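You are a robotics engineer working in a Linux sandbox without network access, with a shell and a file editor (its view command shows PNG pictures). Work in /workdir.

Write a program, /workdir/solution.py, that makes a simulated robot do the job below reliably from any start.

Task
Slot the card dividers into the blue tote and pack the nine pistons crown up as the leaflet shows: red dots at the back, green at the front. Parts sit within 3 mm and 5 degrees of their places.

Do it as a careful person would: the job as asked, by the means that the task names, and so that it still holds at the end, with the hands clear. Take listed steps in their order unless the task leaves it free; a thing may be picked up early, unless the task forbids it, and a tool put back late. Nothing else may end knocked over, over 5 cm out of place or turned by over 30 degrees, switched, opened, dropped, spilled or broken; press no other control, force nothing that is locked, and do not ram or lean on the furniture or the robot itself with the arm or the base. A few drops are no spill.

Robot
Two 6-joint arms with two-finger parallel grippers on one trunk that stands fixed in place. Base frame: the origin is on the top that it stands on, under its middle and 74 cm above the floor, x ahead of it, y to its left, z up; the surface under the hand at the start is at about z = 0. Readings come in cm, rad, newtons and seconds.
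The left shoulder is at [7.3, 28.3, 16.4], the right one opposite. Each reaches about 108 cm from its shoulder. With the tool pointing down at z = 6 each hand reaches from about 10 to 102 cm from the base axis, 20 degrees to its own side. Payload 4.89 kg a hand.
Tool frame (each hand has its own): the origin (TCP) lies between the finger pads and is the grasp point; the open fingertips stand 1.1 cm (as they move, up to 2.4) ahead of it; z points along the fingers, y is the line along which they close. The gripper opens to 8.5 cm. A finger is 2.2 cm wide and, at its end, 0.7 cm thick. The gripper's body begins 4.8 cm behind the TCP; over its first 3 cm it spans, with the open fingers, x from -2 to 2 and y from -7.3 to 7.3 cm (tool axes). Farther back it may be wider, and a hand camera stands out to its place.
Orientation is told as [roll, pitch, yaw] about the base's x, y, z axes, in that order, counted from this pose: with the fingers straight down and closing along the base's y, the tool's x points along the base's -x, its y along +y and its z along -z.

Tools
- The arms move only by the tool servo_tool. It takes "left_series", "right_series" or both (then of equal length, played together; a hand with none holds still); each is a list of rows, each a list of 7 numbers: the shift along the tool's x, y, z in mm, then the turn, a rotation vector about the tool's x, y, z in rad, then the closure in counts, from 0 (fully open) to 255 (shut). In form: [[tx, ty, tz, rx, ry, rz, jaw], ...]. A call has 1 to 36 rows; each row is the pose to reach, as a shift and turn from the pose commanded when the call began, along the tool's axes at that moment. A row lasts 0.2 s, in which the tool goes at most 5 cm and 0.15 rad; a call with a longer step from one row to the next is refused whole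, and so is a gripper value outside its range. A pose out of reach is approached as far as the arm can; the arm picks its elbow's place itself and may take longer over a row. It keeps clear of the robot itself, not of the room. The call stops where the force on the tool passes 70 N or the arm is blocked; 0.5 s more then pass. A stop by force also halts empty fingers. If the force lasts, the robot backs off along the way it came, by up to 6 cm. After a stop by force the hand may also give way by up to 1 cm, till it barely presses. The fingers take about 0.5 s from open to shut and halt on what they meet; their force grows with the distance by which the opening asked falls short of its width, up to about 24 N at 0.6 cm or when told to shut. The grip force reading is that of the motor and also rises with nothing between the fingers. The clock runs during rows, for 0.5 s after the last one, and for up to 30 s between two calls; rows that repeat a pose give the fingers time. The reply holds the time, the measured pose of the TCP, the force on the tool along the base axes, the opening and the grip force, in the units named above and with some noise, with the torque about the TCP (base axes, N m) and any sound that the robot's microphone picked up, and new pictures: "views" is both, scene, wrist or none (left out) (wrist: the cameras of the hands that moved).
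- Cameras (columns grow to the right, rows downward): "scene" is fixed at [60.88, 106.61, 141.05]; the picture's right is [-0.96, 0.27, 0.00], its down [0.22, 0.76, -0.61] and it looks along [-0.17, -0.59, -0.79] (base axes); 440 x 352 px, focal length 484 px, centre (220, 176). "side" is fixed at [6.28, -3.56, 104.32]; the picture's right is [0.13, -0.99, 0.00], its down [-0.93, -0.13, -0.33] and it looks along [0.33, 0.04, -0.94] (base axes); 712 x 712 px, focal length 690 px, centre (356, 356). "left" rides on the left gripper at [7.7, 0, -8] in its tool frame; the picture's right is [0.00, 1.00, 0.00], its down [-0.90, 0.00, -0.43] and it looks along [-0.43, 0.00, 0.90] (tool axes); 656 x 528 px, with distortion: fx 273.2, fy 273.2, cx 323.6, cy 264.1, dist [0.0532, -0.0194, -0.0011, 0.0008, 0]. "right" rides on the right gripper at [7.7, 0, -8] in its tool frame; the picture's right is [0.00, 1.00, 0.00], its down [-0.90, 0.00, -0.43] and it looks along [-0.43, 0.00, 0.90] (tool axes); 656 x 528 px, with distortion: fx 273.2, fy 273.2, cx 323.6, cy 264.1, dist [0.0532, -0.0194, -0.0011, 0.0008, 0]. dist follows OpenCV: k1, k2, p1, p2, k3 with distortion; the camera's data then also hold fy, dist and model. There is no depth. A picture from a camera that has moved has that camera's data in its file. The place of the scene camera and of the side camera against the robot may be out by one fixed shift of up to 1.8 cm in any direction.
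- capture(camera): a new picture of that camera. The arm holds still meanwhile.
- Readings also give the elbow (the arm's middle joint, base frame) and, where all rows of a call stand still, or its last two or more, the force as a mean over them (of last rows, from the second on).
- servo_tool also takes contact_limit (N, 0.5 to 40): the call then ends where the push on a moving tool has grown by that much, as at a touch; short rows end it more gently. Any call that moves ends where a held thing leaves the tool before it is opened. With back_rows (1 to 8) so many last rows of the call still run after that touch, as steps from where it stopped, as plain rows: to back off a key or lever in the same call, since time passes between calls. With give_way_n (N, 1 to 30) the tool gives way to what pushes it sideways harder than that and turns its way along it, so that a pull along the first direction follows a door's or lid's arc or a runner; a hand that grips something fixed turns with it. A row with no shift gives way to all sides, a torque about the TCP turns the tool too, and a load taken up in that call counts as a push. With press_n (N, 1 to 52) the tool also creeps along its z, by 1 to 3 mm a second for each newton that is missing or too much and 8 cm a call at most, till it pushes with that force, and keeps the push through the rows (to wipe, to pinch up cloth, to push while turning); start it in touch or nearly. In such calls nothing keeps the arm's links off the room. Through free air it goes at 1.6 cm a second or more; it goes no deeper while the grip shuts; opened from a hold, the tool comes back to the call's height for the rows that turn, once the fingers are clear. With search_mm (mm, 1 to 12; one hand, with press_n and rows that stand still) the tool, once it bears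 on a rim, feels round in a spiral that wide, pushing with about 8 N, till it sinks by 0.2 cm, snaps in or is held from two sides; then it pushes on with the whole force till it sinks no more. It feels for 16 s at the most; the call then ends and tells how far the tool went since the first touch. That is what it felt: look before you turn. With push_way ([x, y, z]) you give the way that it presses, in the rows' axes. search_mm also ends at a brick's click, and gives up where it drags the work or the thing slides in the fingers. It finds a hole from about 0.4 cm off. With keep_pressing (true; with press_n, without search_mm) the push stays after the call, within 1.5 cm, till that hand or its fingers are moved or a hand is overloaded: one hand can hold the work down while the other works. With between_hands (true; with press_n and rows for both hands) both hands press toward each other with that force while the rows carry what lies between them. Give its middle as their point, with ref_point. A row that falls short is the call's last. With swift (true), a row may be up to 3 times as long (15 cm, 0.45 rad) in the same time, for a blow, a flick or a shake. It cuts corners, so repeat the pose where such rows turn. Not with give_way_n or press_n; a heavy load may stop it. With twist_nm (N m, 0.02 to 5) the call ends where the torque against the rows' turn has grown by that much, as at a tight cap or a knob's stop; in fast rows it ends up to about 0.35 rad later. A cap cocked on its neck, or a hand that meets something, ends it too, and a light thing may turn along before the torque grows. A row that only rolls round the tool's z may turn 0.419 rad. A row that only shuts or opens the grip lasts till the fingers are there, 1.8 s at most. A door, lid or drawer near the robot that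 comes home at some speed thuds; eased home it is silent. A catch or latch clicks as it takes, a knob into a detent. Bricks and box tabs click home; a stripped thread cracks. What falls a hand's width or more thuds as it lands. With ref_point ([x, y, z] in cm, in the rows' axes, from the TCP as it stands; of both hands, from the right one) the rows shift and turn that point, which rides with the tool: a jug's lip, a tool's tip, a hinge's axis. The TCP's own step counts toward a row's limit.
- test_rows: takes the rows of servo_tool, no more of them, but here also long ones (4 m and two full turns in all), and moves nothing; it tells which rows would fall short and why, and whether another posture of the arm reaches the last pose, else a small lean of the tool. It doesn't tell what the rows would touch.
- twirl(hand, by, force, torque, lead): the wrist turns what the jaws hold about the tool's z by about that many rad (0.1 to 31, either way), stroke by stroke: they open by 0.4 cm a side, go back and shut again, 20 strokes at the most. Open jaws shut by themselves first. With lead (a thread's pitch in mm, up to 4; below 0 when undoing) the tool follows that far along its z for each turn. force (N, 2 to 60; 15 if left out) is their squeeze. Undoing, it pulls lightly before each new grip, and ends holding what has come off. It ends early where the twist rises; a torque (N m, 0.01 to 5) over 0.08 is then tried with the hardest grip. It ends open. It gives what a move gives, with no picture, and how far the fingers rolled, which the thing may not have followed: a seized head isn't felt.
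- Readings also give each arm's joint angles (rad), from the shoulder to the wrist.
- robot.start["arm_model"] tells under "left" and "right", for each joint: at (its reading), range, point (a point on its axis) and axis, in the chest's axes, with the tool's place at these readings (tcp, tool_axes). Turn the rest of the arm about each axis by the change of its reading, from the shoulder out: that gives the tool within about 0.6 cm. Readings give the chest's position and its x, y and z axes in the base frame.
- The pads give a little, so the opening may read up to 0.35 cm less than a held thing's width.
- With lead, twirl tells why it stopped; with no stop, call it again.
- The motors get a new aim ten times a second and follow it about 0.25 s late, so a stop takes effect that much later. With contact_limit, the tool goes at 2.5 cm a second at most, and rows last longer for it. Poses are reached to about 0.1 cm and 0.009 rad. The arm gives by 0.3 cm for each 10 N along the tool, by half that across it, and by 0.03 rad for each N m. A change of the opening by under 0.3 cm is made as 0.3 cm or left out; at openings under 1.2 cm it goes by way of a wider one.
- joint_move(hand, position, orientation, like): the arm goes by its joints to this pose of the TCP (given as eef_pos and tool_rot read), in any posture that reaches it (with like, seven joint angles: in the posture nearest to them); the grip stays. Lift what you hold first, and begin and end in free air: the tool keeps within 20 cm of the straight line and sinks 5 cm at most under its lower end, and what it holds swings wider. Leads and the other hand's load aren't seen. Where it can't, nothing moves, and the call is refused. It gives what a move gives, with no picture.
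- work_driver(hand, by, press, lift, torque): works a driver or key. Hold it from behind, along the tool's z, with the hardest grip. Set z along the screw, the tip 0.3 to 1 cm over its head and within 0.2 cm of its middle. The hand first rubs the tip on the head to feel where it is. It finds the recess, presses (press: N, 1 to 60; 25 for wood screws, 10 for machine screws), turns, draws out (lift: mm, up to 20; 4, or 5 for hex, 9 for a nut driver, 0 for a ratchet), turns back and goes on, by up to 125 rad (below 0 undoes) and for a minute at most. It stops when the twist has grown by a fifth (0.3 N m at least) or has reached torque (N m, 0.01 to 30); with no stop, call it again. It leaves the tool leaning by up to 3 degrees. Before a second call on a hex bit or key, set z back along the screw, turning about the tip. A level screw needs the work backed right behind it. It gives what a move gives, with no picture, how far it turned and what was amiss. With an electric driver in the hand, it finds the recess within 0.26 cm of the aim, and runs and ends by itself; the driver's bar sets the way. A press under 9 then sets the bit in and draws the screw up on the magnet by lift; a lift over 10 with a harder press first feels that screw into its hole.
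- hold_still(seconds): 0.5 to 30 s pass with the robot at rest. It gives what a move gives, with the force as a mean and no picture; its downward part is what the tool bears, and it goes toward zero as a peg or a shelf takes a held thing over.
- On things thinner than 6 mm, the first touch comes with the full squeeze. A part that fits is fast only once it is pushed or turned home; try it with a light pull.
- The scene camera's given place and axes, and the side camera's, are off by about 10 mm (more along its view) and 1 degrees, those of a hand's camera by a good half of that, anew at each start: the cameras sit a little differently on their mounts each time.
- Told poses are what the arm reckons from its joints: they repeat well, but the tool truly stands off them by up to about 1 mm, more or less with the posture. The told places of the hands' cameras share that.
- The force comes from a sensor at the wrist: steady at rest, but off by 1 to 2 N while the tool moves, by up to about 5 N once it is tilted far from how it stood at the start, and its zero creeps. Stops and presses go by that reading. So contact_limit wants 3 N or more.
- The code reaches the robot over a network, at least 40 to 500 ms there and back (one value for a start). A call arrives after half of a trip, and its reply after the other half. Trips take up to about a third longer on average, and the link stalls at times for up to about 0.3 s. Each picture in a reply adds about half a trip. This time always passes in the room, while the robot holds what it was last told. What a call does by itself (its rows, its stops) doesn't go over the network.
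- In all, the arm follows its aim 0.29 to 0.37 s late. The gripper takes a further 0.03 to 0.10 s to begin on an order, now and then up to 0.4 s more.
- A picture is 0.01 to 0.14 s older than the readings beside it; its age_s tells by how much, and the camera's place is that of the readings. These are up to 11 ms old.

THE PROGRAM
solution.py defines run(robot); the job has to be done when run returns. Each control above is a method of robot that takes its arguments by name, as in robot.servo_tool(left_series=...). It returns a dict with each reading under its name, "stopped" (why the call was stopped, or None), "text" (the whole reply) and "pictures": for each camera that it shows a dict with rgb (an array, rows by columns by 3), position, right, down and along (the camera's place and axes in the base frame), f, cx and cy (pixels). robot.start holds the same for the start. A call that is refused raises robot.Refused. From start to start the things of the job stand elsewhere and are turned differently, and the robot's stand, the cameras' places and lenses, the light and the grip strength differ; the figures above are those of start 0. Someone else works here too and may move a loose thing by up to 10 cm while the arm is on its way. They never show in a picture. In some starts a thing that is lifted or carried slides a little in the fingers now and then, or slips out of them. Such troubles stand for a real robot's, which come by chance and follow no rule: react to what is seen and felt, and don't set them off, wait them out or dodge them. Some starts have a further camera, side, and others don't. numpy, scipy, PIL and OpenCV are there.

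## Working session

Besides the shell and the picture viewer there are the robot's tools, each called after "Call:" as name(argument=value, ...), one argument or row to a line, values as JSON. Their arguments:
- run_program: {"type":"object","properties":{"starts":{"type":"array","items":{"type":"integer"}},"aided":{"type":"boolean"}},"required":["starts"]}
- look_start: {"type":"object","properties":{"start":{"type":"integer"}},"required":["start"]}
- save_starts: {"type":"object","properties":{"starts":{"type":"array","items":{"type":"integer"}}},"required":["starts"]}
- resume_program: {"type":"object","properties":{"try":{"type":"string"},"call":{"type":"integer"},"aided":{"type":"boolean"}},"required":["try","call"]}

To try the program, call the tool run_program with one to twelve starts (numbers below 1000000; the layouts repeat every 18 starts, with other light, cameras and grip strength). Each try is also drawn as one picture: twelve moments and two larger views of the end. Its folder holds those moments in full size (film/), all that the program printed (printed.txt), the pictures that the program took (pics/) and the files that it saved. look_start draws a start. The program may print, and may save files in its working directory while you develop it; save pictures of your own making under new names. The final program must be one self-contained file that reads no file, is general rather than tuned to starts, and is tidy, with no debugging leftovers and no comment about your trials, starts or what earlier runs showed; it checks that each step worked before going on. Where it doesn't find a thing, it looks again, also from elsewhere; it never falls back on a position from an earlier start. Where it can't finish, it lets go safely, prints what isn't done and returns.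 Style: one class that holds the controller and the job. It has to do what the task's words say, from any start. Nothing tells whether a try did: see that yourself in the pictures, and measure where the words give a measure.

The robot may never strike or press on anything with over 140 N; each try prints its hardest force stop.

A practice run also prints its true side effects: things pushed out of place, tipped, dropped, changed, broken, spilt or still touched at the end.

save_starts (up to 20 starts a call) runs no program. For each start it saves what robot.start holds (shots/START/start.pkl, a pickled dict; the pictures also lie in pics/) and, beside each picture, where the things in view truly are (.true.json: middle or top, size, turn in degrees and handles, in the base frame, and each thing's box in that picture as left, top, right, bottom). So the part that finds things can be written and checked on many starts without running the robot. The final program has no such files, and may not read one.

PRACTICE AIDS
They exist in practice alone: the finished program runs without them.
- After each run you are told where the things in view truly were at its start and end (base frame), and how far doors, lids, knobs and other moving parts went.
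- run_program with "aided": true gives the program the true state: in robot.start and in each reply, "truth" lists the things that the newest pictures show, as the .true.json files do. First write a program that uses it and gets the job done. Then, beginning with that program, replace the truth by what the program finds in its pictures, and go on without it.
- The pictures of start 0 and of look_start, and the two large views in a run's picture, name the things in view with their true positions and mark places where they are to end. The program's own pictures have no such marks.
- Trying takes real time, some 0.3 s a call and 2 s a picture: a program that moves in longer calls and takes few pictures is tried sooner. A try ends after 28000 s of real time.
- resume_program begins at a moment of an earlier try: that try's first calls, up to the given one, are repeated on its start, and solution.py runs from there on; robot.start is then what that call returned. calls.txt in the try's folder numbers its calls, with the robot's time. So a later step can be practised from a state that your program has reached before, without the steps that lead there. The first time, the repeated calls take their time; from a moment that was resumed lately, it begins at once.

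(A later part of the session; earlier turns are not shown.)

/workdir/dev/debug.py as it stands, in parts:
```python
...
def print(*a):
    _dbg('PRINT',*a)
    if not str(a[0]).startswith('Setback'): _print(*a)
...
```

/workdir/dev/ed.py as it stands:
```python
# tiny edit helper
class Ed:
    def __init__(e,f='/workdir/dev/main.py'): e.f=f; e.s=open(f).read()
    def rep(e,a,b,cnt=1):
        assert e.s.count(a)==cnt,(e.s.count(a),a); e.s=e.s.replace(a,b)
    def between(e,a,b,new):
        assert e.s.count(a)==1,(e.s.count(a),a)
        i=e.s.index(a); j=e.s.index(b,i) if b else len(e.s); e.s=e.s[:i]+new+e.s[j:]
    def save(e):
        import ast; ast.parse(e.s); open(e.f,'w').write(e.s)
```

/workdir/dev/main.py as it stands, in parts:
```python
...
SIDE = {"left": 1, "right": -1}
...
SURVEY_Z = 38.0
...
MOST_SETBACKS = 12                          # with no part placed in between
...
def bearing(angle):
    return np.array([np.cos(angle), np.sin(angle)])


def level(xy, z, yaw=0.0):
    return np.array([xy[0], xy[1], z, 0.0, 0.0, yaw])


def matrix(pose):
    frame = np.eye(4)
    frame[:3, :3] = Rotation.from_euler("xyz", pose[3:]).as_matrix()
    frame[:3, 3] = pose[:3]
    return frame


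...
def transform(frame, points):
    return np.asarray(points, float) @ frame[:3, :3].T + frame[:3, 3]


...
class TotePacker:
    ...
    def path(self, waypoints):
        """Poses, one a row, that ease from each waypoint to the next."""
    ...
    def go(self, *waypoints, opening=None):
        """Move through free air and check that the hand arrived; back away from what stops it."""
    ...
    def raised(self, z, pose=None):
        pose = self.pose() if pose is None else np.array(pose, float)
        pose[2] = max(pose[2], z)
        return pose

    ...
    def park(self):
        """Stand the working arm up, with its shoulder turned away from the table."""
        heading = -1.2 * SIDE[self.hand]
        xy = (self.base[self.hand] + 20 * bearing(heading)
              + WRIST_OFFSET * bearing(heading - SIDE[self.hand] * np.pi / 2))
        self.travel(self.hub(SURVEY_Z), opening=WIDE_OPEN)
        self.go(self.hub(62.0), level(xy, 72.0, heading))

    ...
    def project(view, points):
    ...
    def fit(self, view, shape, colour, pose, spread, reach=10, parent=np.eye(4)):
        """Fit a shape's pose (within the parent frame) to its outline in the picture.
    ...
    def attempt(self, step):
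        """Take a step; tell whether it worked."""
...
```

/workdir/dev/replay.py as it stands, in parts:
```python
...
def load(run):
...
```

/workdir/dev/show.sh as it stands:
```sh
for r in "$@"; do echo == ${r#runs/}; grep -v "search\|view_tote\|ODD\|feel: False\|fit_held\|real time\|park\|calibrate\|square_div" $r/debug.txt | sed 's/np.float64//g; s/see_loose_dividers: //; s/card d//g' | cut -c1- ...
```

```bash
cd /workdir && cp dev/main.py dev/main_v5.py && cat > /tmp/p.py <<'E'
import sys; sys.path.insert(0,'/workdir/dev')
from ed import Ed
e=Ed()
e.rep("onward = level(-card[:2, 2] / np.linalg.norm(card[:2, 2]), 0.0)","onward = level(-bearing(np.arctan2(card[1, 2], card[0, 2])), 0.0)")
e.rep("""        self.hand = "left"
        self.mounts = {}
""","""        self.hand = None
        self.mounts = {}
""")
e.rep("""        if not self.mounts:
            return self.calibrate
""","""        if not self.mounts:
            return self.calibrate if self.hand == "left" else self.clear_the_way
""")
e.rep("""        for self.hand in SIDE:
            self.go(self.raised(SURVEY_Z))
        self.park()
        self.hand = "left"
""","""        \"\"\"Raise both hands and fold the right arm up, so that the left one can begin.\"\"\"
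        try:
            for self.hand in SIDE:
                self.go(self.raised(SURVEY_Z))
        finally:
            self.hand = "right"
        self.park()
        self.hand = "left"
""")
e.rep("setbacks = 0 if self.attempt(self.clear_the_way) else MOST_SETBACKS","setbacks = 0")
e.rep("""        self.hand = None
        self.mounts""","""        self.hand = "right"
        self.mounts""")
e.rep("""        try:
            for self.hand in SIDE:
                self.go(self.raised(SURVEY_Z))
        finally:
            self.hand = "right"
        self.park()
        self.hand = "left"
""","""        for self.hand in SIDE:
            self.go(self.raised(SURVEY_Z))
        self.park()
        self.hand = "left"
        self.begun = True
""")
e.rep("""        if not self.mounts:
            return self.calibrate if self.hand == "left" else self.clear_the_way
""","""        if not self.begun:
            return self.clear_the_way
        if not self.mounts:
            return self.calibrate
""")
e.rep("""        self.hand = "right"
        self.mounts""","""        self.hand = "left"
        self.begun = False
        self.mounts""")
e.save()
E
python /tmp/p.py && python dev/mk.py && grep -n "begun" dev/main.py
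```

```text
160:        self.begun = False
1446:        if not self.begun:
1477:        self.begun = True
```

Call:
run_program(
  starts=[45,46,47,48,49,50,51,52,53,54,55,56],
  aided=true,
)

```text
start 45: the program ran to its end; ended at 692 s after 313 calls; force stops 0; side effects: none; picture: runs/037_start45/film.png
truly, at the start (base frame, cm): blue piston tote middle [30.4, 0.1, 1.9], turned -85.0 degrees; card divider middle [34.7, 25.9, 2.3], turned -90.0 degrees; card divider middle [34.7, 22.3, 2.3], turned -90.0 degrees; card divider middle [34.7, 18.7, 2.3], turned -90.0 degrees; card divider middle [34.7, 15.1, 2.3], turned -90.0 degrees; red-dot piston middle [24.0, -18.3, 2.4], turned -102.0 degrees; red-dot piston middle [49.0, 31.4, 2.4], turned -12.0 degrees; red-dot piston middle [24.7, -37.9, 2.4], turned 28.0 degrees; yellow-dot piston middle [40.8, -26.4, 2.4], turned 57.0 degrees; yellow-dot piston middle [45.7, -17.5, 2.4], turned 98.0 degrees; yellow-dot piston middle [15.5, 25.8, 2.4], turned 167.0 degrees; green-dot piston middle [34.9, -16.8, 2.4], turned -154.0 degrees; green-dot piston middle [41.2, -39.5, 2.4], turned -111.0 degrees; green-dot piston middle [30.6, -27.6, 2.4], turned -99.0 degrees; tote leaflet middle [60.7, -0.7, 13.3], turned -88.0 degrees; divider rest middle [34.7, 20.5, 1.0], turned -90.0 degrees
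truly, at the end (base frame, cm): blue piston tote middle [30.4, 0.2, 1.9], turned -86.0 degrees; card divider middle [33.6, 0.5, 2.1], turned -176.0 degrees; card divider middle [27.2, 0.0, 2.1], turned -176.0 degrees; card divider middle [30.2, 3.4, 2.1], turned -86.0 degrees; card divider middle [30.6, -3.0, 2.1], turned -86.0 degrees; red-dot piston middle [36.4, 7.1, 2.8], turned -98.0 degrees; red-dot piston middle [37.3, -5.6, 2.8], turned -8.0 degrees; red-dot piston middle [36.8, 0.7, 2.8], turned 32.0 degrees; yellow-dot piston middle [30.4, 0.2, 2.8], turned 61.0 degrees; yellow-dot piston middle [30.0, 6.6, 2.8], turned 102.0 degrees; yellow-dot piston middle [30.9, -6.2, 2.8], turned 171.0 degrees; green-dot piston middle [23.5, 6.2, 2.8], turned -149.0 degrees; green-dot piston middle [24.5, -6.6, 2.8], turned -107.0 degrees; green-dot piston middle [24.0, -0.2, 2.8], turned -95.0 degrees; tote leaflet middle [60.7, -0.7, 13.3], turned -88.0 degrees
Done: four dividers are slotted and nine pistons are packed.
real time 338 cpu 16 calls 313 []

start 46: the program ran to its end; ended at 729 s after 340 calls; force stops 0; side effects: none; picture: runs/037_start46/film.png
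truly, at the start (base frame, cm): 
truly, at the end (base frame, cm): blue piston tote middle [28.9, 4.4, 1.9], turned -90.0 degrees; card divider middle [32.1, 4.4, 2.1], turned 0.0 degrees; card divider middle [25.7, 4.3, 2.1], turned -180.0 degrees; card divider middle [28.9, 7.6, 2.1], turned -90.0 degrees; card divider middle [28.9, 1.2, 2.1], turned -90.0 degrees; red-dot piston middle [35.3, 10.8, 2.8], turned -34.0 degrees; red-dot piston middle [35.3, -2.1, 2.8], turned -55.0 degrees; red-dot piston middle [35.2, 4.4, 2.8], turned 9.0 degrees; yellow-dot piston middle [28.9, 4.3, 2.8], turned 65.0 degrees; yellow-dot piston middle [28.9, 10.7, 2.8], turned 33.0 degrees; yellow-dot piston middle [28.9, -2.1, 2.8], turned -108.0 degrees; green-dot piston middle [22.4, 10.7, 2.8], turned 177.0 degrees; green-dot piston middle [22.5, -2.0, 2.8], turned -90.0 degrees; green-dot piston middle [22.5, 4.3, 2.8], turned -74.0 degrees; tote leaflet middle [55.7, -4.7, 13.3], turned -92.0 degrees
Done: four dividers are slotted and nine pistons are packed.
real time 365 cpu 18 calls 340 []

start 47: the program ran to its end; ended at 725 s after 321 calls; force stops 0; side effects: none; picture: runs/037_start47/film.png
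truly, at the start (base frame, cm): blue piston tote middle [34.6, -1.0, 1.9], turned -86.0 degrees; card divider middle [34.9, 25.8, 2.3], turned -90.0 degrees; card divider middle [34.9, 22.2, 2.3], turned -90.0 degrees; card divider middle [34.9, 18.6, 2.3], turned -90.0 degrees; card divider middle [34.9, 15.0, 2.3], turned -90.0 degrees; red-dot piston middle [16.3, -12.4, 2.4], turned -120.0 degrees; red-dot piston middle [39.7, 35.0, 2.4], turned -59.0 degrees; red-dot piston middle [18.5, -29.7, 2.4], turned 27.0 degrees; yellow-dot piston middle [36.7, -26.0, 2.4], turned 68.0 degrees; yellow-dot piston middle [46.5, -16.5, 2.4], turned 98.0 degrees; yellow-dot piston middle [18.6, 28.9, 2.4], turned 121.0 degrees; green-dot piston middle [36.7, -17.5, 2.4], turned -169.0 degrees; green-dot piston middle [49.3, -30.9, 2.4], turned -118.0 degrees; green-dot piston middle [28.2, -26.9, 2.4], turned -76.0 degrees; tote leaflet middle [61.9, 2.1, 13.3], turned -93.0 degrees; divider rest middle [34.9, 20.4, 1.0], turned -90.0 degrees
truly, at the end (base frame, cm): blue piston tote middle [34.4, -1.0, 1.9], turned -87.0 degrees; card divider middle [37.6, -0.7, 2.1], turned -177.0 degrees; card divider middle [31.2, -1.1, 2.1], turned -177.0 degrees; card divider middle [34.2, 2.2, 2.1], turned -87.0 degrees; card divider middle [34.6, -4.1, 2.1], turned -87.0 degrees; red-dot piston middle [40.5, 5.7, 2.8], turned -121.0 degrees; red-dot piston middle [41.2, -7.0, 2.8], turned -56.0 degrees; red-dot piston middle [40.8, -0.6, 2.8], turned 30.0 degrees; yellow-dot piston middle [34.4, -1.0, 2.8], turned 72.0 degrees; yellow-dot piston middle [34.1, 5.4, 2.8], turned 101.0 degrees; yellow-dot piston middle [34.8, -7.3, 2.8], turned 125.0 degrees; green-dot piston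 middle [27.6, 5.1, 2.8], turned -166.0 degrees; green-dot piston middle [28.1, -1.4, 2.8], turned -115.0 degrees; green-dot piston middle [28.4, -7.8, 2.8], turned -73.0 degrees; tote leaflet middle [61.9, 2.1, 13.3], turned -93.0 degrees; divider rest middle [34.9, 20.4, 1.0], turned -90.0 degrees
Done: four dividers are slotted and nine pistons are packed.
real time 343 cpu 16 calls 321 []

start 48: the program ran to its end; ended at 693 s after 355 calls; force stops 0; side effects: none; picture: runs/037_start48/film.png
truly, at the start (base frame, cm): blue piston tote middle [26.3, 5.5, 1.9], turned -91.0 degrees; card divider middle [29.7, 30.9, 2.3], turned -90.0 degrees; card divider middle [29.7, 27.3, 2.3], turned -90.0 degrees; card divider middle [29.7, 23.7, 2.3], turned -90.0 degrees; card divider middle [29.7, 20.1, 2.3], turned -90.0 degrees; red-dot piston middle [12.8, -12.2, 2.4], turned -119.0 degrees; red-dot piston middle [39.3, 39.2, 2.4], turned -25.0 degrees; red-dot piston middle [10.7, -27.8, 2.4], turned -5.0 degrees; yellow-dot piston middle [31.7, -21.5, 2.4], turned 51.0 degrees; yellow-dot piston middle [40.2, -18.6, 2.4], turned 86.0 degrees; yellow-dot piston middle [26.7, 43.7, 2.4], turned 149.0 degrees; green-dot piston middle [27.6, -11.5, 2.4], turned 94.0 degrees; green-dot piston middle [41.4, -30.9, 2.4], turned -156.0 degrees; green-dot piston middle [20.9, -25.6, 2.4], turned -85.0 degrees; tote leaflet middle [55.9, 0.8, 13.3], turned -92.0 degrees
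truly, at the end (base frame, cm): blue piston tote middle [26.2, 5.4, 1.9], turned -91.0 degrees; card divider middle [29.5, 5.3, 2.1], turned -1.0 degrees; card divider middle [23.1, 5.5, 2.1], turned -1.0 degrees; card divider middle [26.3, 8.6, 2.1], turned -91.0 degrees; card divider middle [26.2, 2.2, 2.1], turned -91.0 degrees; red-dot piston middle [32.8, 11.6, 2.8], turned -180.0 degrees; red-dot piston middle [32.6, -1.2, 2.8], turned -26.0 degrees; red-dot piston middle [32.8, 5.2, 2.8], turned 38.0 degrees; yellow-dot piston middle [26.3, 5.4, 2.8], turned 50.0 degrees; yellow-dot piston middle [26.4, 11.8, 2.8], turned 86.0 degrees; yellow-dot piston middle [26.1, -1.0, 2.8], turned 148.0 degrees; green-dot piston middle [20.0, 11.9, 2.8], turned 93.0 degrees; green-dot piston middle [19.8, 5.5, 2.8], turned -157.0 degrees; green-dot piston middle [19.8, -0.9, 2.8], turned -86.0 degrees; tote leaflet middle [55.9, 0.8, 13.3], turned -92.0 degrees; divider rest middle [29.7, 25.8, 1.0], turned -89.0 degrees
Done: four dividers are slotted and nine pistons are packed.
real time 351 cpu 17 calls 355 []

start 49: the program ran to its end; ended at 792 s after 296 calls; force stops 0; side effects: none; picture: runs/037_start49/film.png
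truly, at the start (base frame, cm): blue piston tote middle [29.2, -0.3, 1.9], turned -86.0 degrees; card divider middle [29.7, 25.9, 2.3], turned -90.0 degrees; card divider middle [29.7, 22.3, 2.3], turned -90.0 degrees; card divider middle [29.7, 18.7, 2.3], turned -90.0 degrees; card divider middle [29.7, 15.1, 2.3], turned -90.0 degrees; red-dot piston middle [19.9, -16.2, 2.4], turned -75.0 degrees; red-dot piston middle [40.4, 34.2, 2.4], turned -60.0 degrees; red-dot piston middle [13.5, -26.7, 2.4], turned -21.0 degrees; yellow-dot piston middle [42.0, -27.4, 2.4], turned 47.0 degrees; yellow-dot piston middle [40.0, -16.4, 2.4], turned 96.0 degrees; yellow-dot piston middle [23.3, 37.2, 2.4], turned 151.0 degrees; green-dot piston middle [32.0, -18.7, 2.4], turned -174.0 degrees; green-dot piston middle [20.2, -39.1, 2.4], turned -124.0 degrees; green-dot piston middle [30.9, -28.8, 2.4], turned -97.0 degrees; tote leaflet middle [56.4, 3.4, 13.3], turned -90.0 degrees; divider rest middle [29.7, 20.5, 1.0], turned -90.0 degrees
truly, at the end (base frame, cm): blue piston tote middle [29.1, 0.1, 1.9], turned -86.0 degrees; card divider middle [29.7, 26.1, 2.3], turned -90.0 degrees; card divider middle [29.7, 22.5, 2.3], turned -90.0 degrees; card divider middle [29.4, -3.1, 2.1], turned -86.0 degrees; card divider middle [28.6, 8.2, 2.1], turned -86.0 degrees; red-dot piston middle [19.9, -16.2, 2.4], turned -75.0 degrees; red-dot piston middle [40.4, 34.2, 2.4], turned -60.0 degrees; red-dot piston middle [13.5, -26.7, 2.4], turned -21.0 degrees; yellow-dot piston middle [42.0, -27.4, 2.4], turned 47.0 degrees; yellow-dot piston middle [40.0, -16.4, 2.4], turned 96.0 degrees; yellow-dot piston middle [23.3, 37.2, 2.4], turned 151.0 degrees; green-dot piston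 middle [32.0, -18.7, 2.4], turned -174.0 degrees; green-dot piston middle [20.2, -39.1, 2.4], turned -124.0 degrees; green-dot piston middle [30.9, -28.8, 2.4], turned -97.0 degrees; tote leaflet middle [56.4, 3.4, 13.3], turned -90.0 degrees
Not done: 3 of the dividers and 9 of the pistons are not in their places.
real time 510 cpu 230 calls 296 []

start 50: the program ran to its end; ended at 643 s after 324 calls; force stops 0; side effects: none; picture: runs/037_start50/film.png
truly, at the start (base frame, cm): blue piston tote middle [31.3, 0.1, 1.9], turned -90.0 degrees; card divider middle [28.1, 25.6, 2.3], turned -91.0 degrees; card divider middle [28.0, 22.0, 2.3], turned -91.0 degrees; card divider middle [27.9, 18.4, 2.3], turned -91.0 degrees; card divider middle [27.8, 14.8, 2.3], turned -91.0 degrees; red-dot piston middle [15.4, -15.3, 2.4], turned -100.0 degrees; red-dot piston middle [42.4, 32.2, 2.4], turned -28.0 degrees; red-dot piston middle [19.7, -28.5, 2.4], turned -88.0 degrees; yellow-dot piston middle [36.7, -26.5, 2.4], turned 51.0 degrees; yellow-dot piston middle [46.0, -19.5, 2.4], turned -120.0 degrees; yellow-dot piston middle [31.6, 38.3, 2.4], turned -51.0 degrees; green-dot piston middle [35.2, -17.4, 2.4], turned -164.0 degrees; green-dot piston middle [27.7, -41.5, 2.4], turned -153.0 degrees; green-dot piston middle [27.7, -26.5, 2.4], turned -74.0 degrees; tote leaflet middle [61.1, 1.5, 13.3], turned -90.0 degrees; divider rest middle [28.0, 20.2, 1.0], turned -91.0 degrees
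truly, at the end (base frame, cm): blue piston tote middle [31.2, 0.0, 1.9], turned -90.0 degrees; card divider middle [34.5, 0.0, 2.1], turned 0.0 degrees; card divider middle [28.0, -0.1, 2.1], turned 0.0 degrees; card divider middle [31.2, 3.2, 2.1], turned -90.0 degrees; card divider middle [31.3, -3.2, 2.1], turned -90.0 degrees; red-dot piston middle [37.6, 6.4, 2.8], turned -114.0 degrees; red-dot piston middle [37.7, -6.4, 2.8], turned -27.0 degrees; red-dot piston middle [37.6, 0.0, 2.8], turned -88.0 degrees; yellow-dot piston middle [31.2, 0.0, 2.8], turned 52.0 degrees; yellow-dot piston middle [31.2, 6.4, 2.8], turned -120.0 degrees; yellow-dot piston middle [31.3, -6.4, 2.8], turned -51.0 degrees; green-dot piston middle [24.9, 6.4, 2.8], turned -164.0 degrees; green-dot piston middle [24.8, -6.5, 2.8], turned -153.0 degrees; green-dot piston middle [24.8, -0.2, 2.8], turned -74.0 degrees; tote leaflet middle [61.1, 1.5, 13.3], turned -90.0 degrees; divider rest middle [28.0, 20.2, 1.0], turned -91.0 degrees
Done: four dividers are slotted and nine pistons are packed.
real time 324 cpu 16 calls 324 []

start 51: the program ran to its end; ended at 672 s after 316 calls; force stops 0; side effects: none; picture: runs/037_start51/film.png
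truly, at the start (base frame, cm): 
truly, at the end (base frame, cm): blue piston tote middle [27.8, -1.7, 1.9], turned -85.0 degrees; card divider middle [31.0, -1.4, 2.1], turned -175.0 degrees; card divider middle [24.6, -1.9, 2.1], turned -175.0 degrees; card divider middle [27.5, 1.5, 2.1], turned -85.0 degrees; card divider middle [28.0, -4.8, 2.1], turned -85.0 degrees; red-dot piston middle [33.7, 5.2, 2.8], turned -86.0 degrees; red-dot piston middle [34.7, -7.6, 2.8], turned -54.0 degrees; red-dot piston middle [34.1, -1.1, 2.8], turned 14.0 degrees; yellow-dot piston middle [27.8, -1.7, 2.8], turned 78.0 degrees; yellow-dot piston middle [27.2, 4.8, 2.8], turned 88.0 degrees; yellow-dot piston middle [28.3, -8.0, 2.8], turned 160.0 degrees; green-dot piston middle [20.9, 4.2, 2.8], turned -171.0 degrees; green-dot piston middle [21.4, -2.1, 2.8], turned -37.0 degrees; green-dot piston middle [21.9, -8.6, 2.8], turned -79.0 degrees; tote leaflet middle [60.9, 5.3, 13.3], turned -92.0 degrees; divider rest middle [30.5, 19.1, 1.0], turned -92.0 degrees
Done: four dividers are slotted and nine pistons are packed.
real time 328 cpu 16 calls 316 []

start 52: the program ran to its end; ended at 619 s after 319 calls; force stops 0; side effects: none; picture: runs/037_start52/film.png
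truly, at the start (base frame, cm): blue piston tote middle [30.5, 0.0, 1.9], turned -91.0 degrees; card divider middle [34.7, 25.9, 2.3], turned -90.0 degrees; card divider middle [34.7, 22.3, 2.3], turned -90.0 degrees; card divider middle [34.7, 18.7, 2.3], turned -90.0 degrees; card divider middle [34.7, 15.1, 2.3], turned -90.0 degrees; red-dot piston middle [20.3, -15.4, 2.4], turned -65.0 degrees; red-dot piston middle [47.0, 35.9, 2.4], turned -15.0 degrees; red-dot piston middle [16.4, -25.1, 2.4], turned 33.0 degrees; yellow-dot piston middle [36.7, -26.5, 2.4], turned 51.0 degrees; yellow-dot piston middle [45.5, -22.9, 2.4], turned -101.0 degrees; yellow-dot piston middle [24.7, 34.1, 2.4], turned -177.0 degrees; green-dot piston middle [36.1, -17.0, 2.4], turned -146.0 degrees; green-dot piston middle [27.1, -35.9, 2.4], turned -156.0 degrees; green-dot piston middle [25.9, -25.5, 2.4], turned -67.0 degrees; tote leaflet middle [61.2, -7.0, 13.3], turned -88.0 degrees; divider rest middle [34.7, 20.5, 1.0], turned -90.0 degrees
truly, at the end (base frame, cm): blue piston tote middle [30.5, 0.2, 1.9], turned -92.0 degrees; card divider middle [33.8, 0.1, 2.1], turned 178.0 degrees; card divider middle [27.3, 0.2, 2.1], turned 179.0 degrees; card divider middle [30.6, 3.4, 2.1], turned -91.0 degrees; card divider middle [30.4, -3.0, 2.1], turned -91.0 degrees; red-dot piston middle [37.2, 6.4, 2.8], turned -67.0 degrees; red-dot piston middle [36.8, -6.3, 2.8], turned -16.0 degrees; red-dot piston middle [36.9, 0.1, 2.8], turned 32.0 degrees; yellow-dot piston middle [30.6, 0.2, 2.8], turned 50.0 degrees; yellow-dot piston middle [30.8, 6.6, 2.8], turned -103.0 degrees; yellow-dot piston middle [30.4, -6.2, 2.8], turned -179.0 degrees; green-dot piston middle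 [24.3, 6.7, 2.8], turned -147.0 degrees; green-dot piston middle [24.0, -6.0, 2.8], turned -158.0 degrees; green-dot piston middle [24.1, 0.4, 2.8], turned -68.0 degrees; divider rest middle [34.7, 20.2, 1.0], turned -90.0 degrees; tote leaflet middle [61.2, -7.0, 13.3], turned -88.0 degrees
Done: four dividers are slotted and nine pistons are packed.
real time 318 cpu 16 calls 319 []

start 53: the program ran to its end; ended at 950 s after 439 calls; force stops 0; side effects: none; picture: runs/037_start53/film.png
truly, at the start (base frame, cm): blue piston tote middle [36.3, -0.6, 1.9], turned -90.0 degrees; card divider middle [34.7, 25.9, 2.3], turned -90.0 degrees; card divider middle [34.7, 22.3, 2.3], turned -90.0 degrees; card divider middle [34.7, 18.7, 2.3], turned -90.0 degrees; card divider middle [34.7, 15.1, 2.3], turned -90.0 degrees; red-dot piston middle [20.7, -8.8, 2.4], turned -107.0 degrees; red-dot piston middle [43.1, 35.6, 2.4], turned -51.0 degrees; red-dot piston middle [19.4, -35.6, 2.4], turned -11.0 degrees; yellow-dot piston middle [37.0, -26.3, 2.4], turned 50.0 degrees; yellow-dot piston middle [47.6, -20.7, 2.4], turned 122.0 degrees; yellow-dot piston middle [28.7, 38.8, 2.4], turned 155.0 degrees; green-dot piston middle [31.0, -17.1, 2.4], turned -155.0 degrees; green-dot piston middle [46.7, -32.5, 2.4], turned -103.0 degrees; green-dot piston middle [19.4, -21.2, 2.4], turned -77.0 degrees; tote leaflet middle [63.6, -1.0, 13.3], turned -90.0 degrees; divider rest middle [34.7, 20.5, 1.0], turned -90.0 degrees
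truly, at the end (base frame, cm): blue piston tote middle [36.0, -0.4, 1.9], turned -90.0 degrees; card divider middle [39.2, -0.4, 2.1], turned 180.0 degrees; card divider middle [32.8, -0.4, 2.1], turned 180.0 degrees; card divider middle [36.0, 2.8, 2.1], turned -90.0 degrees; card divider middle [36.0, -3.6, 2.1], turned -90.0 degrees; red-dot piston middle [42.3, 6.0, 2.8], turned -107.0 degrees; red-dot piston middle [42.3, -6.8, 2.8], turned -51.0 degrees; red-dot piston middle [42.4, -0.3, 2.8], turned 93.0 degrees; yellow-dot piston middle [36.0, -0.4, 2.8], turned -152.0 degrees; yellow-dot piston middle [36.1, 6.0, 2.8], turned 122.0 degrees; yellow-dot piston middle [36.1, -6.7, 2.8], turned 156.0 degrees; green-dot piston middle [29.6, 6.0, 2.8], turned -155.0 degrees; green-dot piston middle [29.6, -0.3, 2.8], turned -101.0 degrees; green-dot piston middle [29.6, -6.8, 2.8], turned -80.0 degrees; divider rest middle [34.7, 20.6, 1.0], turned -90.0 degrees; tote leaflet middle [63.6, -1.0, 13.3], turned -90.0 degrees
Done: four dividers are slotted and nine pistons are packed.
real time 474 cpu 46 calls 439 []

start 54: the program ran to its end; ended at 652 s after 336 calls; force stops 0; side effects: none; picture: runs/037_start54/film.png
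truly, at the start (base frame, cm): blue piston tote middle [28.2, -0.1, 1.9], turned -86.0 degrees; card divider middle [34.7, 25.9, 2.3], turned -90.0 degrees; card divider middle [34.7, 22.3, 2.3], turned -90.0 degrees; card divider middle [34.7, 18.7, 2.3], turned -90.0 degrees; card divider middle [34.7, 15.1, 2.3], turned -90.0 degrees; red-dot piston middle [19.1, -16.8, 2.4], turned -51.0 degrees; red-dot piston middle [43.2, 37.4, 2.4], turned -43.0 degrees; red-dot piston middle [25.4, -39.9, 2.4], turned -14.0 degrees; yellow-dot piston middle [36.7, -26.5, 2.4], turned 51.0 degrees; yellow-dot piston middle [44.9, -8.9, 2.4], turned 81.0 degrees; yellow-dot piston middle [30.6, 35.5, 2.4], turned -102.0 degrees; green-dot piston middle [35.6, -17.0, 2.4], turned -146.0 degrees; green-dot piston middle [49.1, -35.6, 2.4], turned -95.0 degrees; green-dot piston middle [20.3, -27.8, 2.4], turned 93.0 degrees; tote leaflet middle [62.8, -3.9, 13.3], turned -92.0 degrees; divider rest middle [34.7, 20.5, 1.0], turned -90.0 degrees
truly, at the end (base frame, cm): blue piston tote middle [28.0, 0.0, 1.9], turned -86.0 degrees; card divider middle [31.2, 0.2, 2.1], turned -176.0 degrees; card divider middle [24.8, -0.2, 2.1], turned -176.0 degrees; card divider middle [27.8, 3.2, 2.1], turned -86.0 degrees; card divider middle [28.3, -3.2, 2.1], turned -86.0 degrees; red-dot piston middle [34.0, 6.8, 2.8], turned -43.0 degrees; red-dot piston middle [34.8, -6.0, 2.8], turned -39.0 degrees; red-dot piston middle [34.4, 0.4, 2.8], turned -10.0 degrees; yellow-dot piston middle [28.1, 0.0, 2.8], turned 55.0 degrees; yellow-dot piston middle [27.6, 6.3, 2.8], turned 85.0 degrees; yellow-dot piston middle [28.5, -6.4, 2.8], turned -98.0 degrees; green-dot piston middle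 [21.2, 6.0, 2.8], turned -142.0 degrees; green-dot piston middle [21.7, -0.5, 2.8], turned -92.0 degrees; green-dot piston middle [22.1, -6.9, 2.8], turned 97.0 degrees; divider rest middle [34.7, 20.4, 1.0], turned -90.0 degrees; tote leaflet middle [62.8, -3.9, 13.3], turned -92.0 degrees
Done: four dividers are slotted and nine pistons are packed.
real time 334 cpu 17 calls 336 []

start 55: the program ran to its end; ended at 651 s after 316 calls; force stops 0; side effects: none; picture: runs/037_start55/film.png
truly, at the start (base frame, cm): blue piston tote middle [33.3, 4.5, 1.9], turned -81.0 degrees; card divider middle [34.7, 30.9, 2.3], turned -90.0 degrees; card divider middle [34.7, 27.3, 2.3], turned -90.0 degrees; card divider middle [34.7, 23.7, 2.3], turned -90.0 degrees; card divider middle [34.7, 20.1, 2.3], turned -90.0 degrees; red-dot piston middle [19.7, -14.1, 2.4], turned -87.0 degrees; red-dot piston middle [42.0, 41.6, 2.4], turned -107.0 degrees; red-dot piston middle [17.9, -32.5, 2.4], turned 64.0 degrees; yellow-dot piston middle [36.7, -21.5, 2.4], turned 51.0 degrees; yellow-dot piston middle [47.9, -17.7, 2.4], turned 102.0 degrees; yellow-dot piston middle [32.0, 41.5, 2.4], turned 22.0 degrees; green-dot piston middle [37.7, -11.6, 2.4], turned -169.0 degrees; green-dot piston middle [47.1, -29.9, 2.4], turned -127.0 degrees; green-dot piston middle [20.7, -23.6, 2.4], turned -100.0 degrees; divider rest middle [34.7, 25.5, 1.0], turned -90.0 degrees; tote leaflet middle [62.7, 3.4, 13.3], turned -91.0 degrees
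truly, at the end (base frame, cm): blue piston tote middle [33.1, 4.7, 1.9], turned -81.0 degrees; card divider middle [36.3, 5.1, 2.1], turned -171.0 degrees; card divider middle [30.0, 4.2, 2.1], turned -171.0 degrees; card divider middle [32.7, 7.8, 2.1], turned -81.0 degrees; card divider middle [33.7, 1.5, 2.1], turned -81.0 degrees; red-dot piston middle [38.6, 12.0, 2.8], turned -93.0 degrees; red-dot piston middle [40.5, -0.6, 2.8], turned -113.0 degrees; red-dot piston middle [39.5, 5.7, 2.8], turned 73.0 degrees; yellow-dot piston middle [33.1, 4.7, 2.8], turned 45.0 degrees; yellow-dot piston middle [32.1, 11.0, 2.8], turned 96.0 degrees; yellow-dot piston middle [34.1, -1.7, 2.8], turned 32.0 degrees; green-dot piston middle [25.9, 10.0, 2.8], turned -160.0 degrees; green-dot piston middle [26.8, 3.6, 2.8], turned -118.0 degrees; green-dot piston middle [27.8, -2.6, 2.8], turned -106.0 degrees; tote leaflet middle [62.7, 3.4, 13.3], turned -91.0 degrees; divider rest middle [34.7, 25.5, 1.0], turned -91.0 degrees
Done: four dividers are slotted and nine pistons are packed.
real time 326 cpu 16 calls 316 []

start 56: the program ran to its end; ended at 697 s after 334 calls; force stops 0; side effects: none; picture: runs/037_start56/film.png
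truly, at the start (base frame, cm): blue piston tote middle [28.7, -4.8, 1.9], turned -89.0 degrees; card divider middle [29.7, 20.9, 2.3], turned -90.0 degrees; card divider middle [29.7, 17.3, 2.3], turned -90.0 degrees; card divider middle [29.7, 13.7, 2.3], turned -90.0 degrees; card divider middle [29.7, 10.1, 2.3], turned -90.0 degrees; red-dot piston middle [20.2, -21.6, 2.4], turned 123.0 degrees; red-dot piston middle [35.7, 29.2, 2.4], turned -58.0 degrees; red-dot piston middle [20.6, -42.5, 2.4], turned 16.0 degrees; yellow-dot piston middle [31.7, -31.5, 2.4], turned 51.0 degrees; yellow-dot piston middle [40.8, -27.5, 2.4], turned 86.0 degrees; yellow-dot piston middle [11.2, 28.3, 2.4], turned 134.0 degrees; green-dot piston middle [31.8, -21.5, 2.4], turned -165.0 degrees; green-dot piston middle [32.8, -43.5, 2.4], turned -109.0 degrees; green-dot piston middle [9.4, -18.9, 2.4], turned -43.0 degrees; tote leaflet middle [55.7, -2.7, 13.3], turned -90.0 degrees; divider rest middle [29.7, 15.5, 1.0], turned -90.0 degrees
truly, at the end (base frame, cm): blue piston tote middle [28.3, -4.7, 1.9], turned -90.0 degrees; card divider middle [31.5, -4.7, 2.1], turned -180.0 degrees; card divider middle [25.1, -4.7, 2.1], turned -180.0 degrees; card divider middle [28.3, -1.5, 2.1], turned -90.0 degrees; card divider middle [28.4, -7.9, 2.1], turned -90.0 degrees; red-dot piston middle [34.7, 1.8, 2.8], turned 124.0 degrees; red-dot piston middle [34.8, -11.0, 2.8], turned -57.0 degrees; red-dot piston middle [34.7, -4.6, 2.8], turned 152.0 degrees; yellow-dot piston middle [28.4, -4.6, 2.8], turned 52.0 degrees; yellow-dot piston middle [28.3, 1.7, 2.8], turned 86.0 degrees; yellow-dot piston middle [28.4, -11.1, 2.8], turned 75.0 degrees; green-dot piston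 middle [21.9, 1.7, 2.8], turned -164.0 degrees; green-dot piston middle [22.0, -11.2, 2.8], turned -109.0 degrees; green-dot piston middle [22.0, -4.8, 2.8], turned -57.0 degrees; tote leaflet middle [55.7, -2.7, 13.3], turned -90.0 degrees
Done: four dividers are slotted and nine pistons are packed.
real time 347 cpu 15 calls 334 []
```

```bash
cd /workdir && python dev/chk.py runs/037_start* | cut -c1-170 | awk '!s[$0]++' | head -60; bash dev/show.sh runs/037_start49 | head -40
```

```text
== 037_start45 cards 4 pistons 9 worst 0.15 calls 313 failed tests 0
== 037_start46 cards 4 pistons 9 worst 0.14 calls 340 failed tests 2
     Setback: the fingers did not close on the part.
== 037_start47 cards 4 pistons 9 worst 0.11 calls 321 failed tests 0
     Setback: the red piston is no longer where it was.
== 037_start48 cards 4 pistons 9 worst 0.22 calls 355 failed tests 6
     !! 200 servo_tool stopped in row 5 (left hand): the held thing left the tool; the comman [10.81, -27.84, 12.46] [0.93, -18.68, 72.17]
     Setback: a move was cut short (stopped in row 5 (left hand): the held thing left the tool; the commanded pose is now the measured one).
== 037_start49 cards 1 pistons 0 worst 0.00 calls 296 failed tests 0
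     Setback: a finger met something on its way to the divider.
     Setback: no divider of that kind stands in the rest.
     Setback: no finger gets under the divider's edge.
     Not done: 3 of the dividers and 9 of the pistons are not in their places.
== 037_start50 cards 4 pistons 9 worst 0.20 calls 324 failed tests 0
== 037_start51 cards 4 pistons 9 worst 0.16 calls 316 failed tests 0
== 037_start52 cards 4 pistons 9 worst 0.17 calls 319 failed tests 0
== 037_start53 cards 4 pistons 9 worst 0.14 calls 439 failed tests 0
     !! 189 servo_tool stopped in row 6 (left hand): the held thing left the tool; the comman [47.72, -20.64, 12.54] [0.95, -18.66, 72.14]
     Setback: a move was cut short (stopped in row 6 (left hand): the held thing left the tool; the commanded pose is now the measured one).
     !! 226 servo_tool stopped in row 6 (left hand): the held thing left the tool; the comman [37.05, -26.31, 12.49] [0.95, -18.66, 72.14]
     [233] look: ODD [('yellow', [42.2, -17.8, 2.4], -102.0, 180, [0.0, 4.8])]
     [239] see_fallen: [ 42.238 -17.769   0.012   0.      3.142   0.   ]
     [251] look: ODD [('yellow', [38.7, -23.7, 2.4], -102.0, 180, [0.0, 4.8])]
     [257] see_fallen: [ 38.682 -23.652  -0.084   0.      3.142   0.   ]
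     [274] look: ODD [('yellow', [39.1, -24.7, 2.8], 130.0, 90, [-0.5, 6.1])]
     [280] see_fallen: [ 40.87  -23.263   2.718   0.      1.597   0.686]
     !! 400 servo_tool stopped in row 6 (left hand): the held thing left the tool; the comman [19.46, -21.16, 12.48] [0.75, -18.57, 71.87]
== 037_start54 cards 4 pistons 9 worst 0.10 calls 336 failed tests 0
     Setback: a finger met something on its way down.
== 037_start55 cards 4 pistons 9 worst 0.18 calls 316 failed tests 0
== 037_start56 cards 4 pistons 9 worst 0.14 calls 334 failed tests 0
     [53] fit_held: left card [ 1.003 -0.039  0.361 -0.01   0.     0.005] 0.29 err [ 0.06 -0.05  0.5 ] card d 2
     Setback: the divider jammed.
     [62] fit_held: left card [ 0.958 -0.052  0.361 -0.01   0.     0.004] 0.29 err [ 0.06 -0.05  0.5 ] card d 1
== 037_start49
   [32] survey: [('r', 19.9, -16.2), ('r', 40.5, 34.1), ('y', 23.4, 37.2), ('y', 40.0, -16.4), ('g', 32.0, -18.7), ('r', 13.6, -26.8), ('y', 42.0, -27.5), ('g', 20.3, -39.2), ('g', 31.1, -28.9)] [29.8
   [35] find_front: [29.327 -0.414  0.     0.     0.     0.066]
   [38] see_dividers: [([29.89, 25.84, -0.0], False), ([29.88, 15.01, -0.0], True), ([29.87, 22.26, -0.0], False), ([29.86, 18.61, -0.0], True)]
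   [52] feel: True short [ 0.022  0.018  0.48  -0.007 -0.     0.005] [-0.3, 0.0, 1.3]
PRINT Setback: the fingers did not close on the part.
   [68] STRAY [([29.8, 18.6, 2.3], 1, (0.2)), ([29.8, 22.1, 2.5], 176, (0.4)), ([28.8, 7.9, 2.1], 12, (1.5)), ([30.0, 26.6, 2.5], 148, (0.8))] []
   [70] go_to_any: [29.77  9.33  8.06  0.22 -0.02 -3.07]
   [72] feel: True short [ 0.052  0.681  2.917 -0.008  0.002  0.   ] [0.7, 0.5, 2.0]
PRINT Setback: a finger met something on its way to the divider.
   [84] STRAY [([29.9, 18.6, 2.3], 1, (0.2)), ([29.8, 22.1, 2.5], 177, (0.5)), ([28.9, 7.8, 2.1], 13, (1.5)), ([29.9, 25.0, 4.0], 55, (3.5))] []
   [86] go_to_any: [28.87 20.8   8.46  0.8   0.   -0.  ]
   [88] feel: True short [-0.    -0.655  0.641  0.    -0.004  0.008] [-0.4, -0.6, -0.2]
PRINT Setback: a finger met something on its way to the divider.
   [119] STRAY [([29.7, 22.5, 2.5], 180, (0.4)), ([29.7, 18.9, 2.4], 1, (0.2)), ([29.7, 26.2, 2.4], 179, (0.8))] []
   [128] survey: [('r', 20.0, -16.2), ('y', 42.0, -27.4), ('y', 40.1, -16.3), ('g', 20.3, -39.0), ('g', 31.0, -28.7), ('g', 32.1, -18.6), ('r', 13.6, -26.7), ('r', 40.4, 34.2), ('y', 23.4, 37.3)] [29.
   [131] see_dividers: [([29.77, 26.17, -0.0], False), ([29.76, 22.52, 0.0], False), ([29.75, 18.92, -0.0], True)]
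   [147] feel: True short [ 0.037 -0.171  1.771  0.001 -0.007 -0.003] [1.3, -0.4, 1.5]
   [154] feel: True short [-0.017  0.013  0.379  0.001 -0.002  0.003] [0.9, 0.0, 0.4]
   [160] see_dividers: [([29.74, 26.17, -0.0], False), ([29.73, 22.51, -0.0], False)]
PRINT Setback: no divider of that kind stands in the rest.
   [172] STRAY [([29.8, 22.5, 2.4], 180, (0.3)), ([29.8, 26.2, 2.4], 179, (0.8)), ([28.4, 8.1, 1.9], 175, (1.4))] []
PRINT Setback: no finger gets under the divider's edge.
   [184] STRAY [([29.7, 22.5, 2.3], 179, (0.3)), ([28.5, 8.3, 2.0], 177, (1.4))] []
PRINT Setback: no finger gets under the divider's edge.
   [196] STRAY [([29.7, 22.5, 2.4], 178, (0.3)), ([28.5, 8.4, 2.0], 3, (1.4))] []
PRINT Setback: no finger gets under the divider's edge.
   [208] STRAY [([29.7, 22.5, 2.3], 178, (0.3)), ([28.5, 8.3, 2.0], 177, (1.4)), ([29.6, 26.6, 2.5], 25, (0.8))] []
PRINT Setback: no finger gets under the divider's edge.
   [220] STRAY [([28.6, 8.4, 2.0], 3, (1.4)), ([29.7, 22.5, 2.4], 178, (0.3))] []
PRINT Setback: no finger gets under the divider's edge.
   [232] STRAY [([29.7, 22.5, 2.3], 178, (0.3)), ([28.5, 8.3, 2.1], 177, (1.4)), ([29.7, 26.8, 2.3], 155, (0.8))] []
PRINT Setback: no finger gets under the divider's edge.
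   [244] STRAY [([29.7, 22.5, 2.4], 178, (0.3)), ([28.5, 8.3, 2.1], 3, (1.4))] []
PRINT Setback: no finger gets under the divider's edge.
   [256] STRAY [([29.7, 22.5, 2.3], 178, (0.3)), ([28.6, 8.3, 2.1], 177, (1.4))] []
PRINT Setback: no finger gets under the divider's edge.
   [268] STRAY [([29.7, 22.5, 2.3], 178, (0.3)), ([28.4, 8.3, 2.0], 3, (1.4))] []
PRINT Setback: no finger gets under the divider's edge.
   [280] STRAY [([29.8, 22.5, 2.4], 178, (0.3)), ([28.6, 8.3, 2.1], 3, (1.4))] []
```

```bash
cd /workdir && grep -n "^   \[\(3[89]\|4[0-9]\|5[0-9]\)\]" runs/037_start49/debug.txt | cut -c1-220; cat dev/t20.py; python dev/t20.py 037_start49 42 57 card | cut -c1-330
```

```text
6:   [38] see_dividers: [([29.89, 25.84, -0.0], False), ([29.88, 15.01, -0.0], True), ([29.87, 22.26, -0.0], False), ([29.86, 18.61, -0.0], True)]
7:   [42] feel: False short [ 0.008  0.038 -0.08  -0.003  0.002 -0.001] [0.1, 0.1, 0.4]
8:   [44] fit_held: left card [ 0.991 -0.098  0.392  0.005 -0.002 -0.001] 0.27 err [ 0.17 -0.07  0.  ] card d 0
9:   [51] view_tote: [29.428 -1.566  0.065]
10:   [51] fit_held: left card [ 0.978 -0.117  0.392  0.005 -0.002 -0.002] 0.27 err [ 0.16 -0.16 -0.03] card d 0
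11:   [52] feel: True short [ 0.022  0.018  0.48  -0.007 -0.     0.005] [-0.3, 0.0, 1.3]
12:   [55] square_divider raised the fingers did not close on the part
import sys; sys.path.insert(0,'dev')
from replay import *
run,lo,hi=sys.argv[1],int(sys.argv[2]),int(sys.argv[3]); key=sys.argv[4].split(',')
log=pickle.load(open(f'runs/{run}/log.pkl','rb'))
for n,name,kw,r in log:
    if lo<=n<=hi:
        if name=='servo_tool':
            h='left' if 'left_series' in kw else 'right'
            print(n,h,r[h+'_eef_pos'],r[h+'_tool_rot'],r[h+'_opening'],r[h+'_force'],len(kw[h+'_series']),(r['stopped'] or '')[:60],r['clock'])
        if name=='capture': print(n,[(t['name'][:4],t['centre'],t['yaw'],t['tilt']) for t in r['truth'] if any(k in t['name'] for k in key)])
42 left [28.88, 15.03, 3.62] [-0.003, 0.002, -0.004] 1.87 [0.1, 0.1, 0.4] 19  64.6
43 left [28.88, 15.03, 3.61] [-0.003, 0.002, -0.004] 0.27 [0.0, -0.1, 0.3] 3  66.1
44 [('card', [29.7, 25.9, 2.3], -90.0, 180), ('card', [29.7, 22.3, 2.3], -90.0, 180), ('card', [29.7, 18.7, 2.3], -90.0, 0), ('card', [29.7, 15.0, 2.3], -90.0, 0)]
45 left [28.87, 15.01, 8.79] [-0.003, 0.002, -0.004] 0.27 [-0.2, -0.4, -0.6] 5  67.9
47 left [27.7, 9.2, 8.71] [-0.003, 0.0, 0.063] 0.27 [-0.1, 0.1, 0.1] 5  69.6
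48 [('card', [29.7, 25.9, 2.3], -90.0, 180), ('card', [29.7, 22.3, 2.3], -90.0, 180), ('card', [29.7, 18.7, 2.3], -90.0, 0), ('card', [28.5, 9.3, 7.4], -86.0, 0)]
50 left [27.77, 8.69, 8.78] [-0.003, 0.0, 0.063] 0.27 [-0.1, 0.3, -0.2] 4  71.3
51 [('card', [29.7, 25.9, 2.3], -90.0, 180), ('card', [29.7, 22.3, 2.3], -90.0, 180), ('card', [29.7, 18.7, 2.3], -90.0, 0), ('card', [28.6, 8.8, 7.5], -86.0, 0)]
52 left [27.84, 8.13, 5.69] [-0.012, 0.002, 0.072] 0.27 [-0.3, 0.0, 1.3] 26 stopped in row 26 (left hand): the force on the tool changed 77.1
53 left [27.84, 8.12, 5.72] [-0.012, 0.002, 0.072] 1.29 [-0.4, 0.0, 1.7] 3  78.6
54 left [27.82, 8.01, 6.89] [-0.002, 0.002, 0.072] 1.29 [-0.2, 0.1, -0.5] 4  80.0
55 left [27.82, 8.01, 6.88] [-0.002, 0.002, 0.072] 0.0 [-0.1, 0.1, -0.2] 3  81.5
57 left [27.82, 8.01, 6.88] [-0.002, 0.002, 0.072] 1.6 [-0.4, 0.0, -0.2] 3  84.0
```

```bash
cd /workdir && ls runs/037_start49/pics | head -30; cat dev/replay.py; cat dev/mont.py
```

```text
000_left.json
000_left.png
000_right.json
000_right.png
000_scene.json
000_scene.png
000_side.json
000_side.png
010_left.json
010_left.png
014_left.json
014_left.png
017_left.json
017_left.png
021_left.json
021_left.png
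025_left.json
025_left.png
029_left.json
029_left.png
032_left.json
032_left.png
036_left.json
036_left.png
040_left.json
040_left.png
043_left.json
043_left.png
047_left.json
047_left.png
# offline helper: rebuild views of a run
import sys, glob, json, pickle, importlib.util, numpy as np, cv2
from types import SimpleNamespace as NS
np.set_printoptions(precision=3, suppress=True, linewidth=200)
spec=importlib.util.spec_from_file_location('main','/workdir/dev/main.py'); M=importlib.util.module_from_spec(spec); spec.loader.exec_module(M)
def load(run):
    run=run if run.startswith(('runs','/')) else '/workdir/runs/'+run
    log=pickle.load(open(run+'/log.pkl','rb')); files=sorted((f for f in glob.glob(run+'/pics/*.png') if not f.split('/')[-1].startswith('000')),key=lambda f:int(f.split('/')[-1].split('_')[0]))
    caps=[]; st=None
    for n,name,kw,r in log:
        if name=='capture': caps.append(NS(n=n,hand=kw['camera'],r=r,st=st,file=files[len(caps)]))
        elif name!='test_rows': st=r
    mounts={}
    import re
    for l in open(run+('/debug.txt' if glob.glob(run+'/debug.txt') else '/printed.txt')):
        m=re.search(r'calibrate: (\w+) \[([^\]]*)\]',l)
        if m: mounts[m[1]]=np.array(m[2].split(),float)
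    import os
    if os.path.exists(run+'/snaps.pkl'):
        sn=pickle.load(open(run+'/snaps.pkl','rb'))
        if sn: mounts={**pickle.loads(sn[max(sn)])['mounts'],**mounts}
    start=pickle.load(open('/workdir/shots/0/start.pkl','rb'))
    P=M.TotePacker(NS(start=start)); P.mounts=mounts
    def view(c):
        pic=dict(c.r['pictures'][c.hand]); pic['rgb']=cv2.imread(c.file)[:,:,::-1]
        P.robot.capture=lambda camera:{'pictures':{c.hand:pic}}; P.hand=c.hand; P.state=c.st
        if 'sn' in dir() or os.path.exists(run+'/snaps.pkl'):
            k=[k for k in sn if k<c.n]
            if k:
                d=pickle.loads(sn[max(k)]); P.tote=d['tote']; P.edges=d['edges']; P.snap=d
        return P.look()
    return P,caps,view
import sys, cv2, numpy as np
# usage: mont.py cols scale files...
cols=int(sys.argv[1]); sc=float(sys.argv[2]); ims=[]
for f in sys.argv[3:]:
    im=cv2.imread(f); im=cv2.resize(im,None,fx=sc,fy=sc,interpolation=cv2.INTER_AREA if sc<1 else cv2.INTER_CUBIC)
    cv2.putText(im,f.split('/')[-1][:-4],(4,16),0,0.55,(0,255,255),2); ims.append(im)
H=max(i.shape[0] for i in ims); W=max(i.shape[1] for i in ims)
ims=[cv2.copyMakeBorder(i,0,H-i.shape[0],0,W-i.shape[1],cv2.BORDER_CONSTANT) for i in ims]
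while len(ims)%cols: ims.append(np.zeros_like(ims[0]))
cv2.imwrite('/workdir/dev/a.png',np.vstack([np.hstack(ims[i:i+cols]) for i in range(0,len(ims),cols)]))
```

```bash
cd /workdir && cat > dev/t41.py <<'E'
import sys; sys.path.insert(0,'dev')
from replay import *
P,caps,view=load(sys.argv[1]); ims=[]
for c in caps:
    if c.n in map(int,sys.argv[2:]):
        v=view(c); t0=P.tote.copy(); T=[t for t in c.r['truth'] if 'blue' in t['name']]
        pose,m,share=P.fit(v,M.TOTE_SHAPE,'blue',t0,[2,2,0,0,0,0.2],14)
        print(c.n,t0,'->',pose,len(m),round(share,2),(np.abs(m[:,:2])>M.TOTE_HALF-0.1).sum(axis=0),T and (T[0]['centre'],T[0]['yaw']))
        im=np.ascontiguousarray(np.clip(v.rgb,0,255).astype(np.uint8)[:,:,::-1])
        for p in P.project(v,M.transform(M.matrix(pose),m)): cv2.circle(im,tuple(np.int32(p)),2,(0,255,0),-1)
        ims.append(im)
cv2.imwrite('dev/a.png',np.hstack(ims))
E
python dev/t41.py 037_start49 48 51
```

```text
48 [29.327 -0.414  0.     0.     0.     0.066] -> [29.389 -1.018  0.     0.     0.     0.064] 100 0.53 [68 32] ([29.2, -0.3, 1.9], -86.0)
51 [29.392 -1.017  0.     0.     0.     0.064] -> [29.425 -1.567  0.     0.     0.     0.065] 98 0.52 [66 32] ([29.2, -0.3, 1.9], -86.0)
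```

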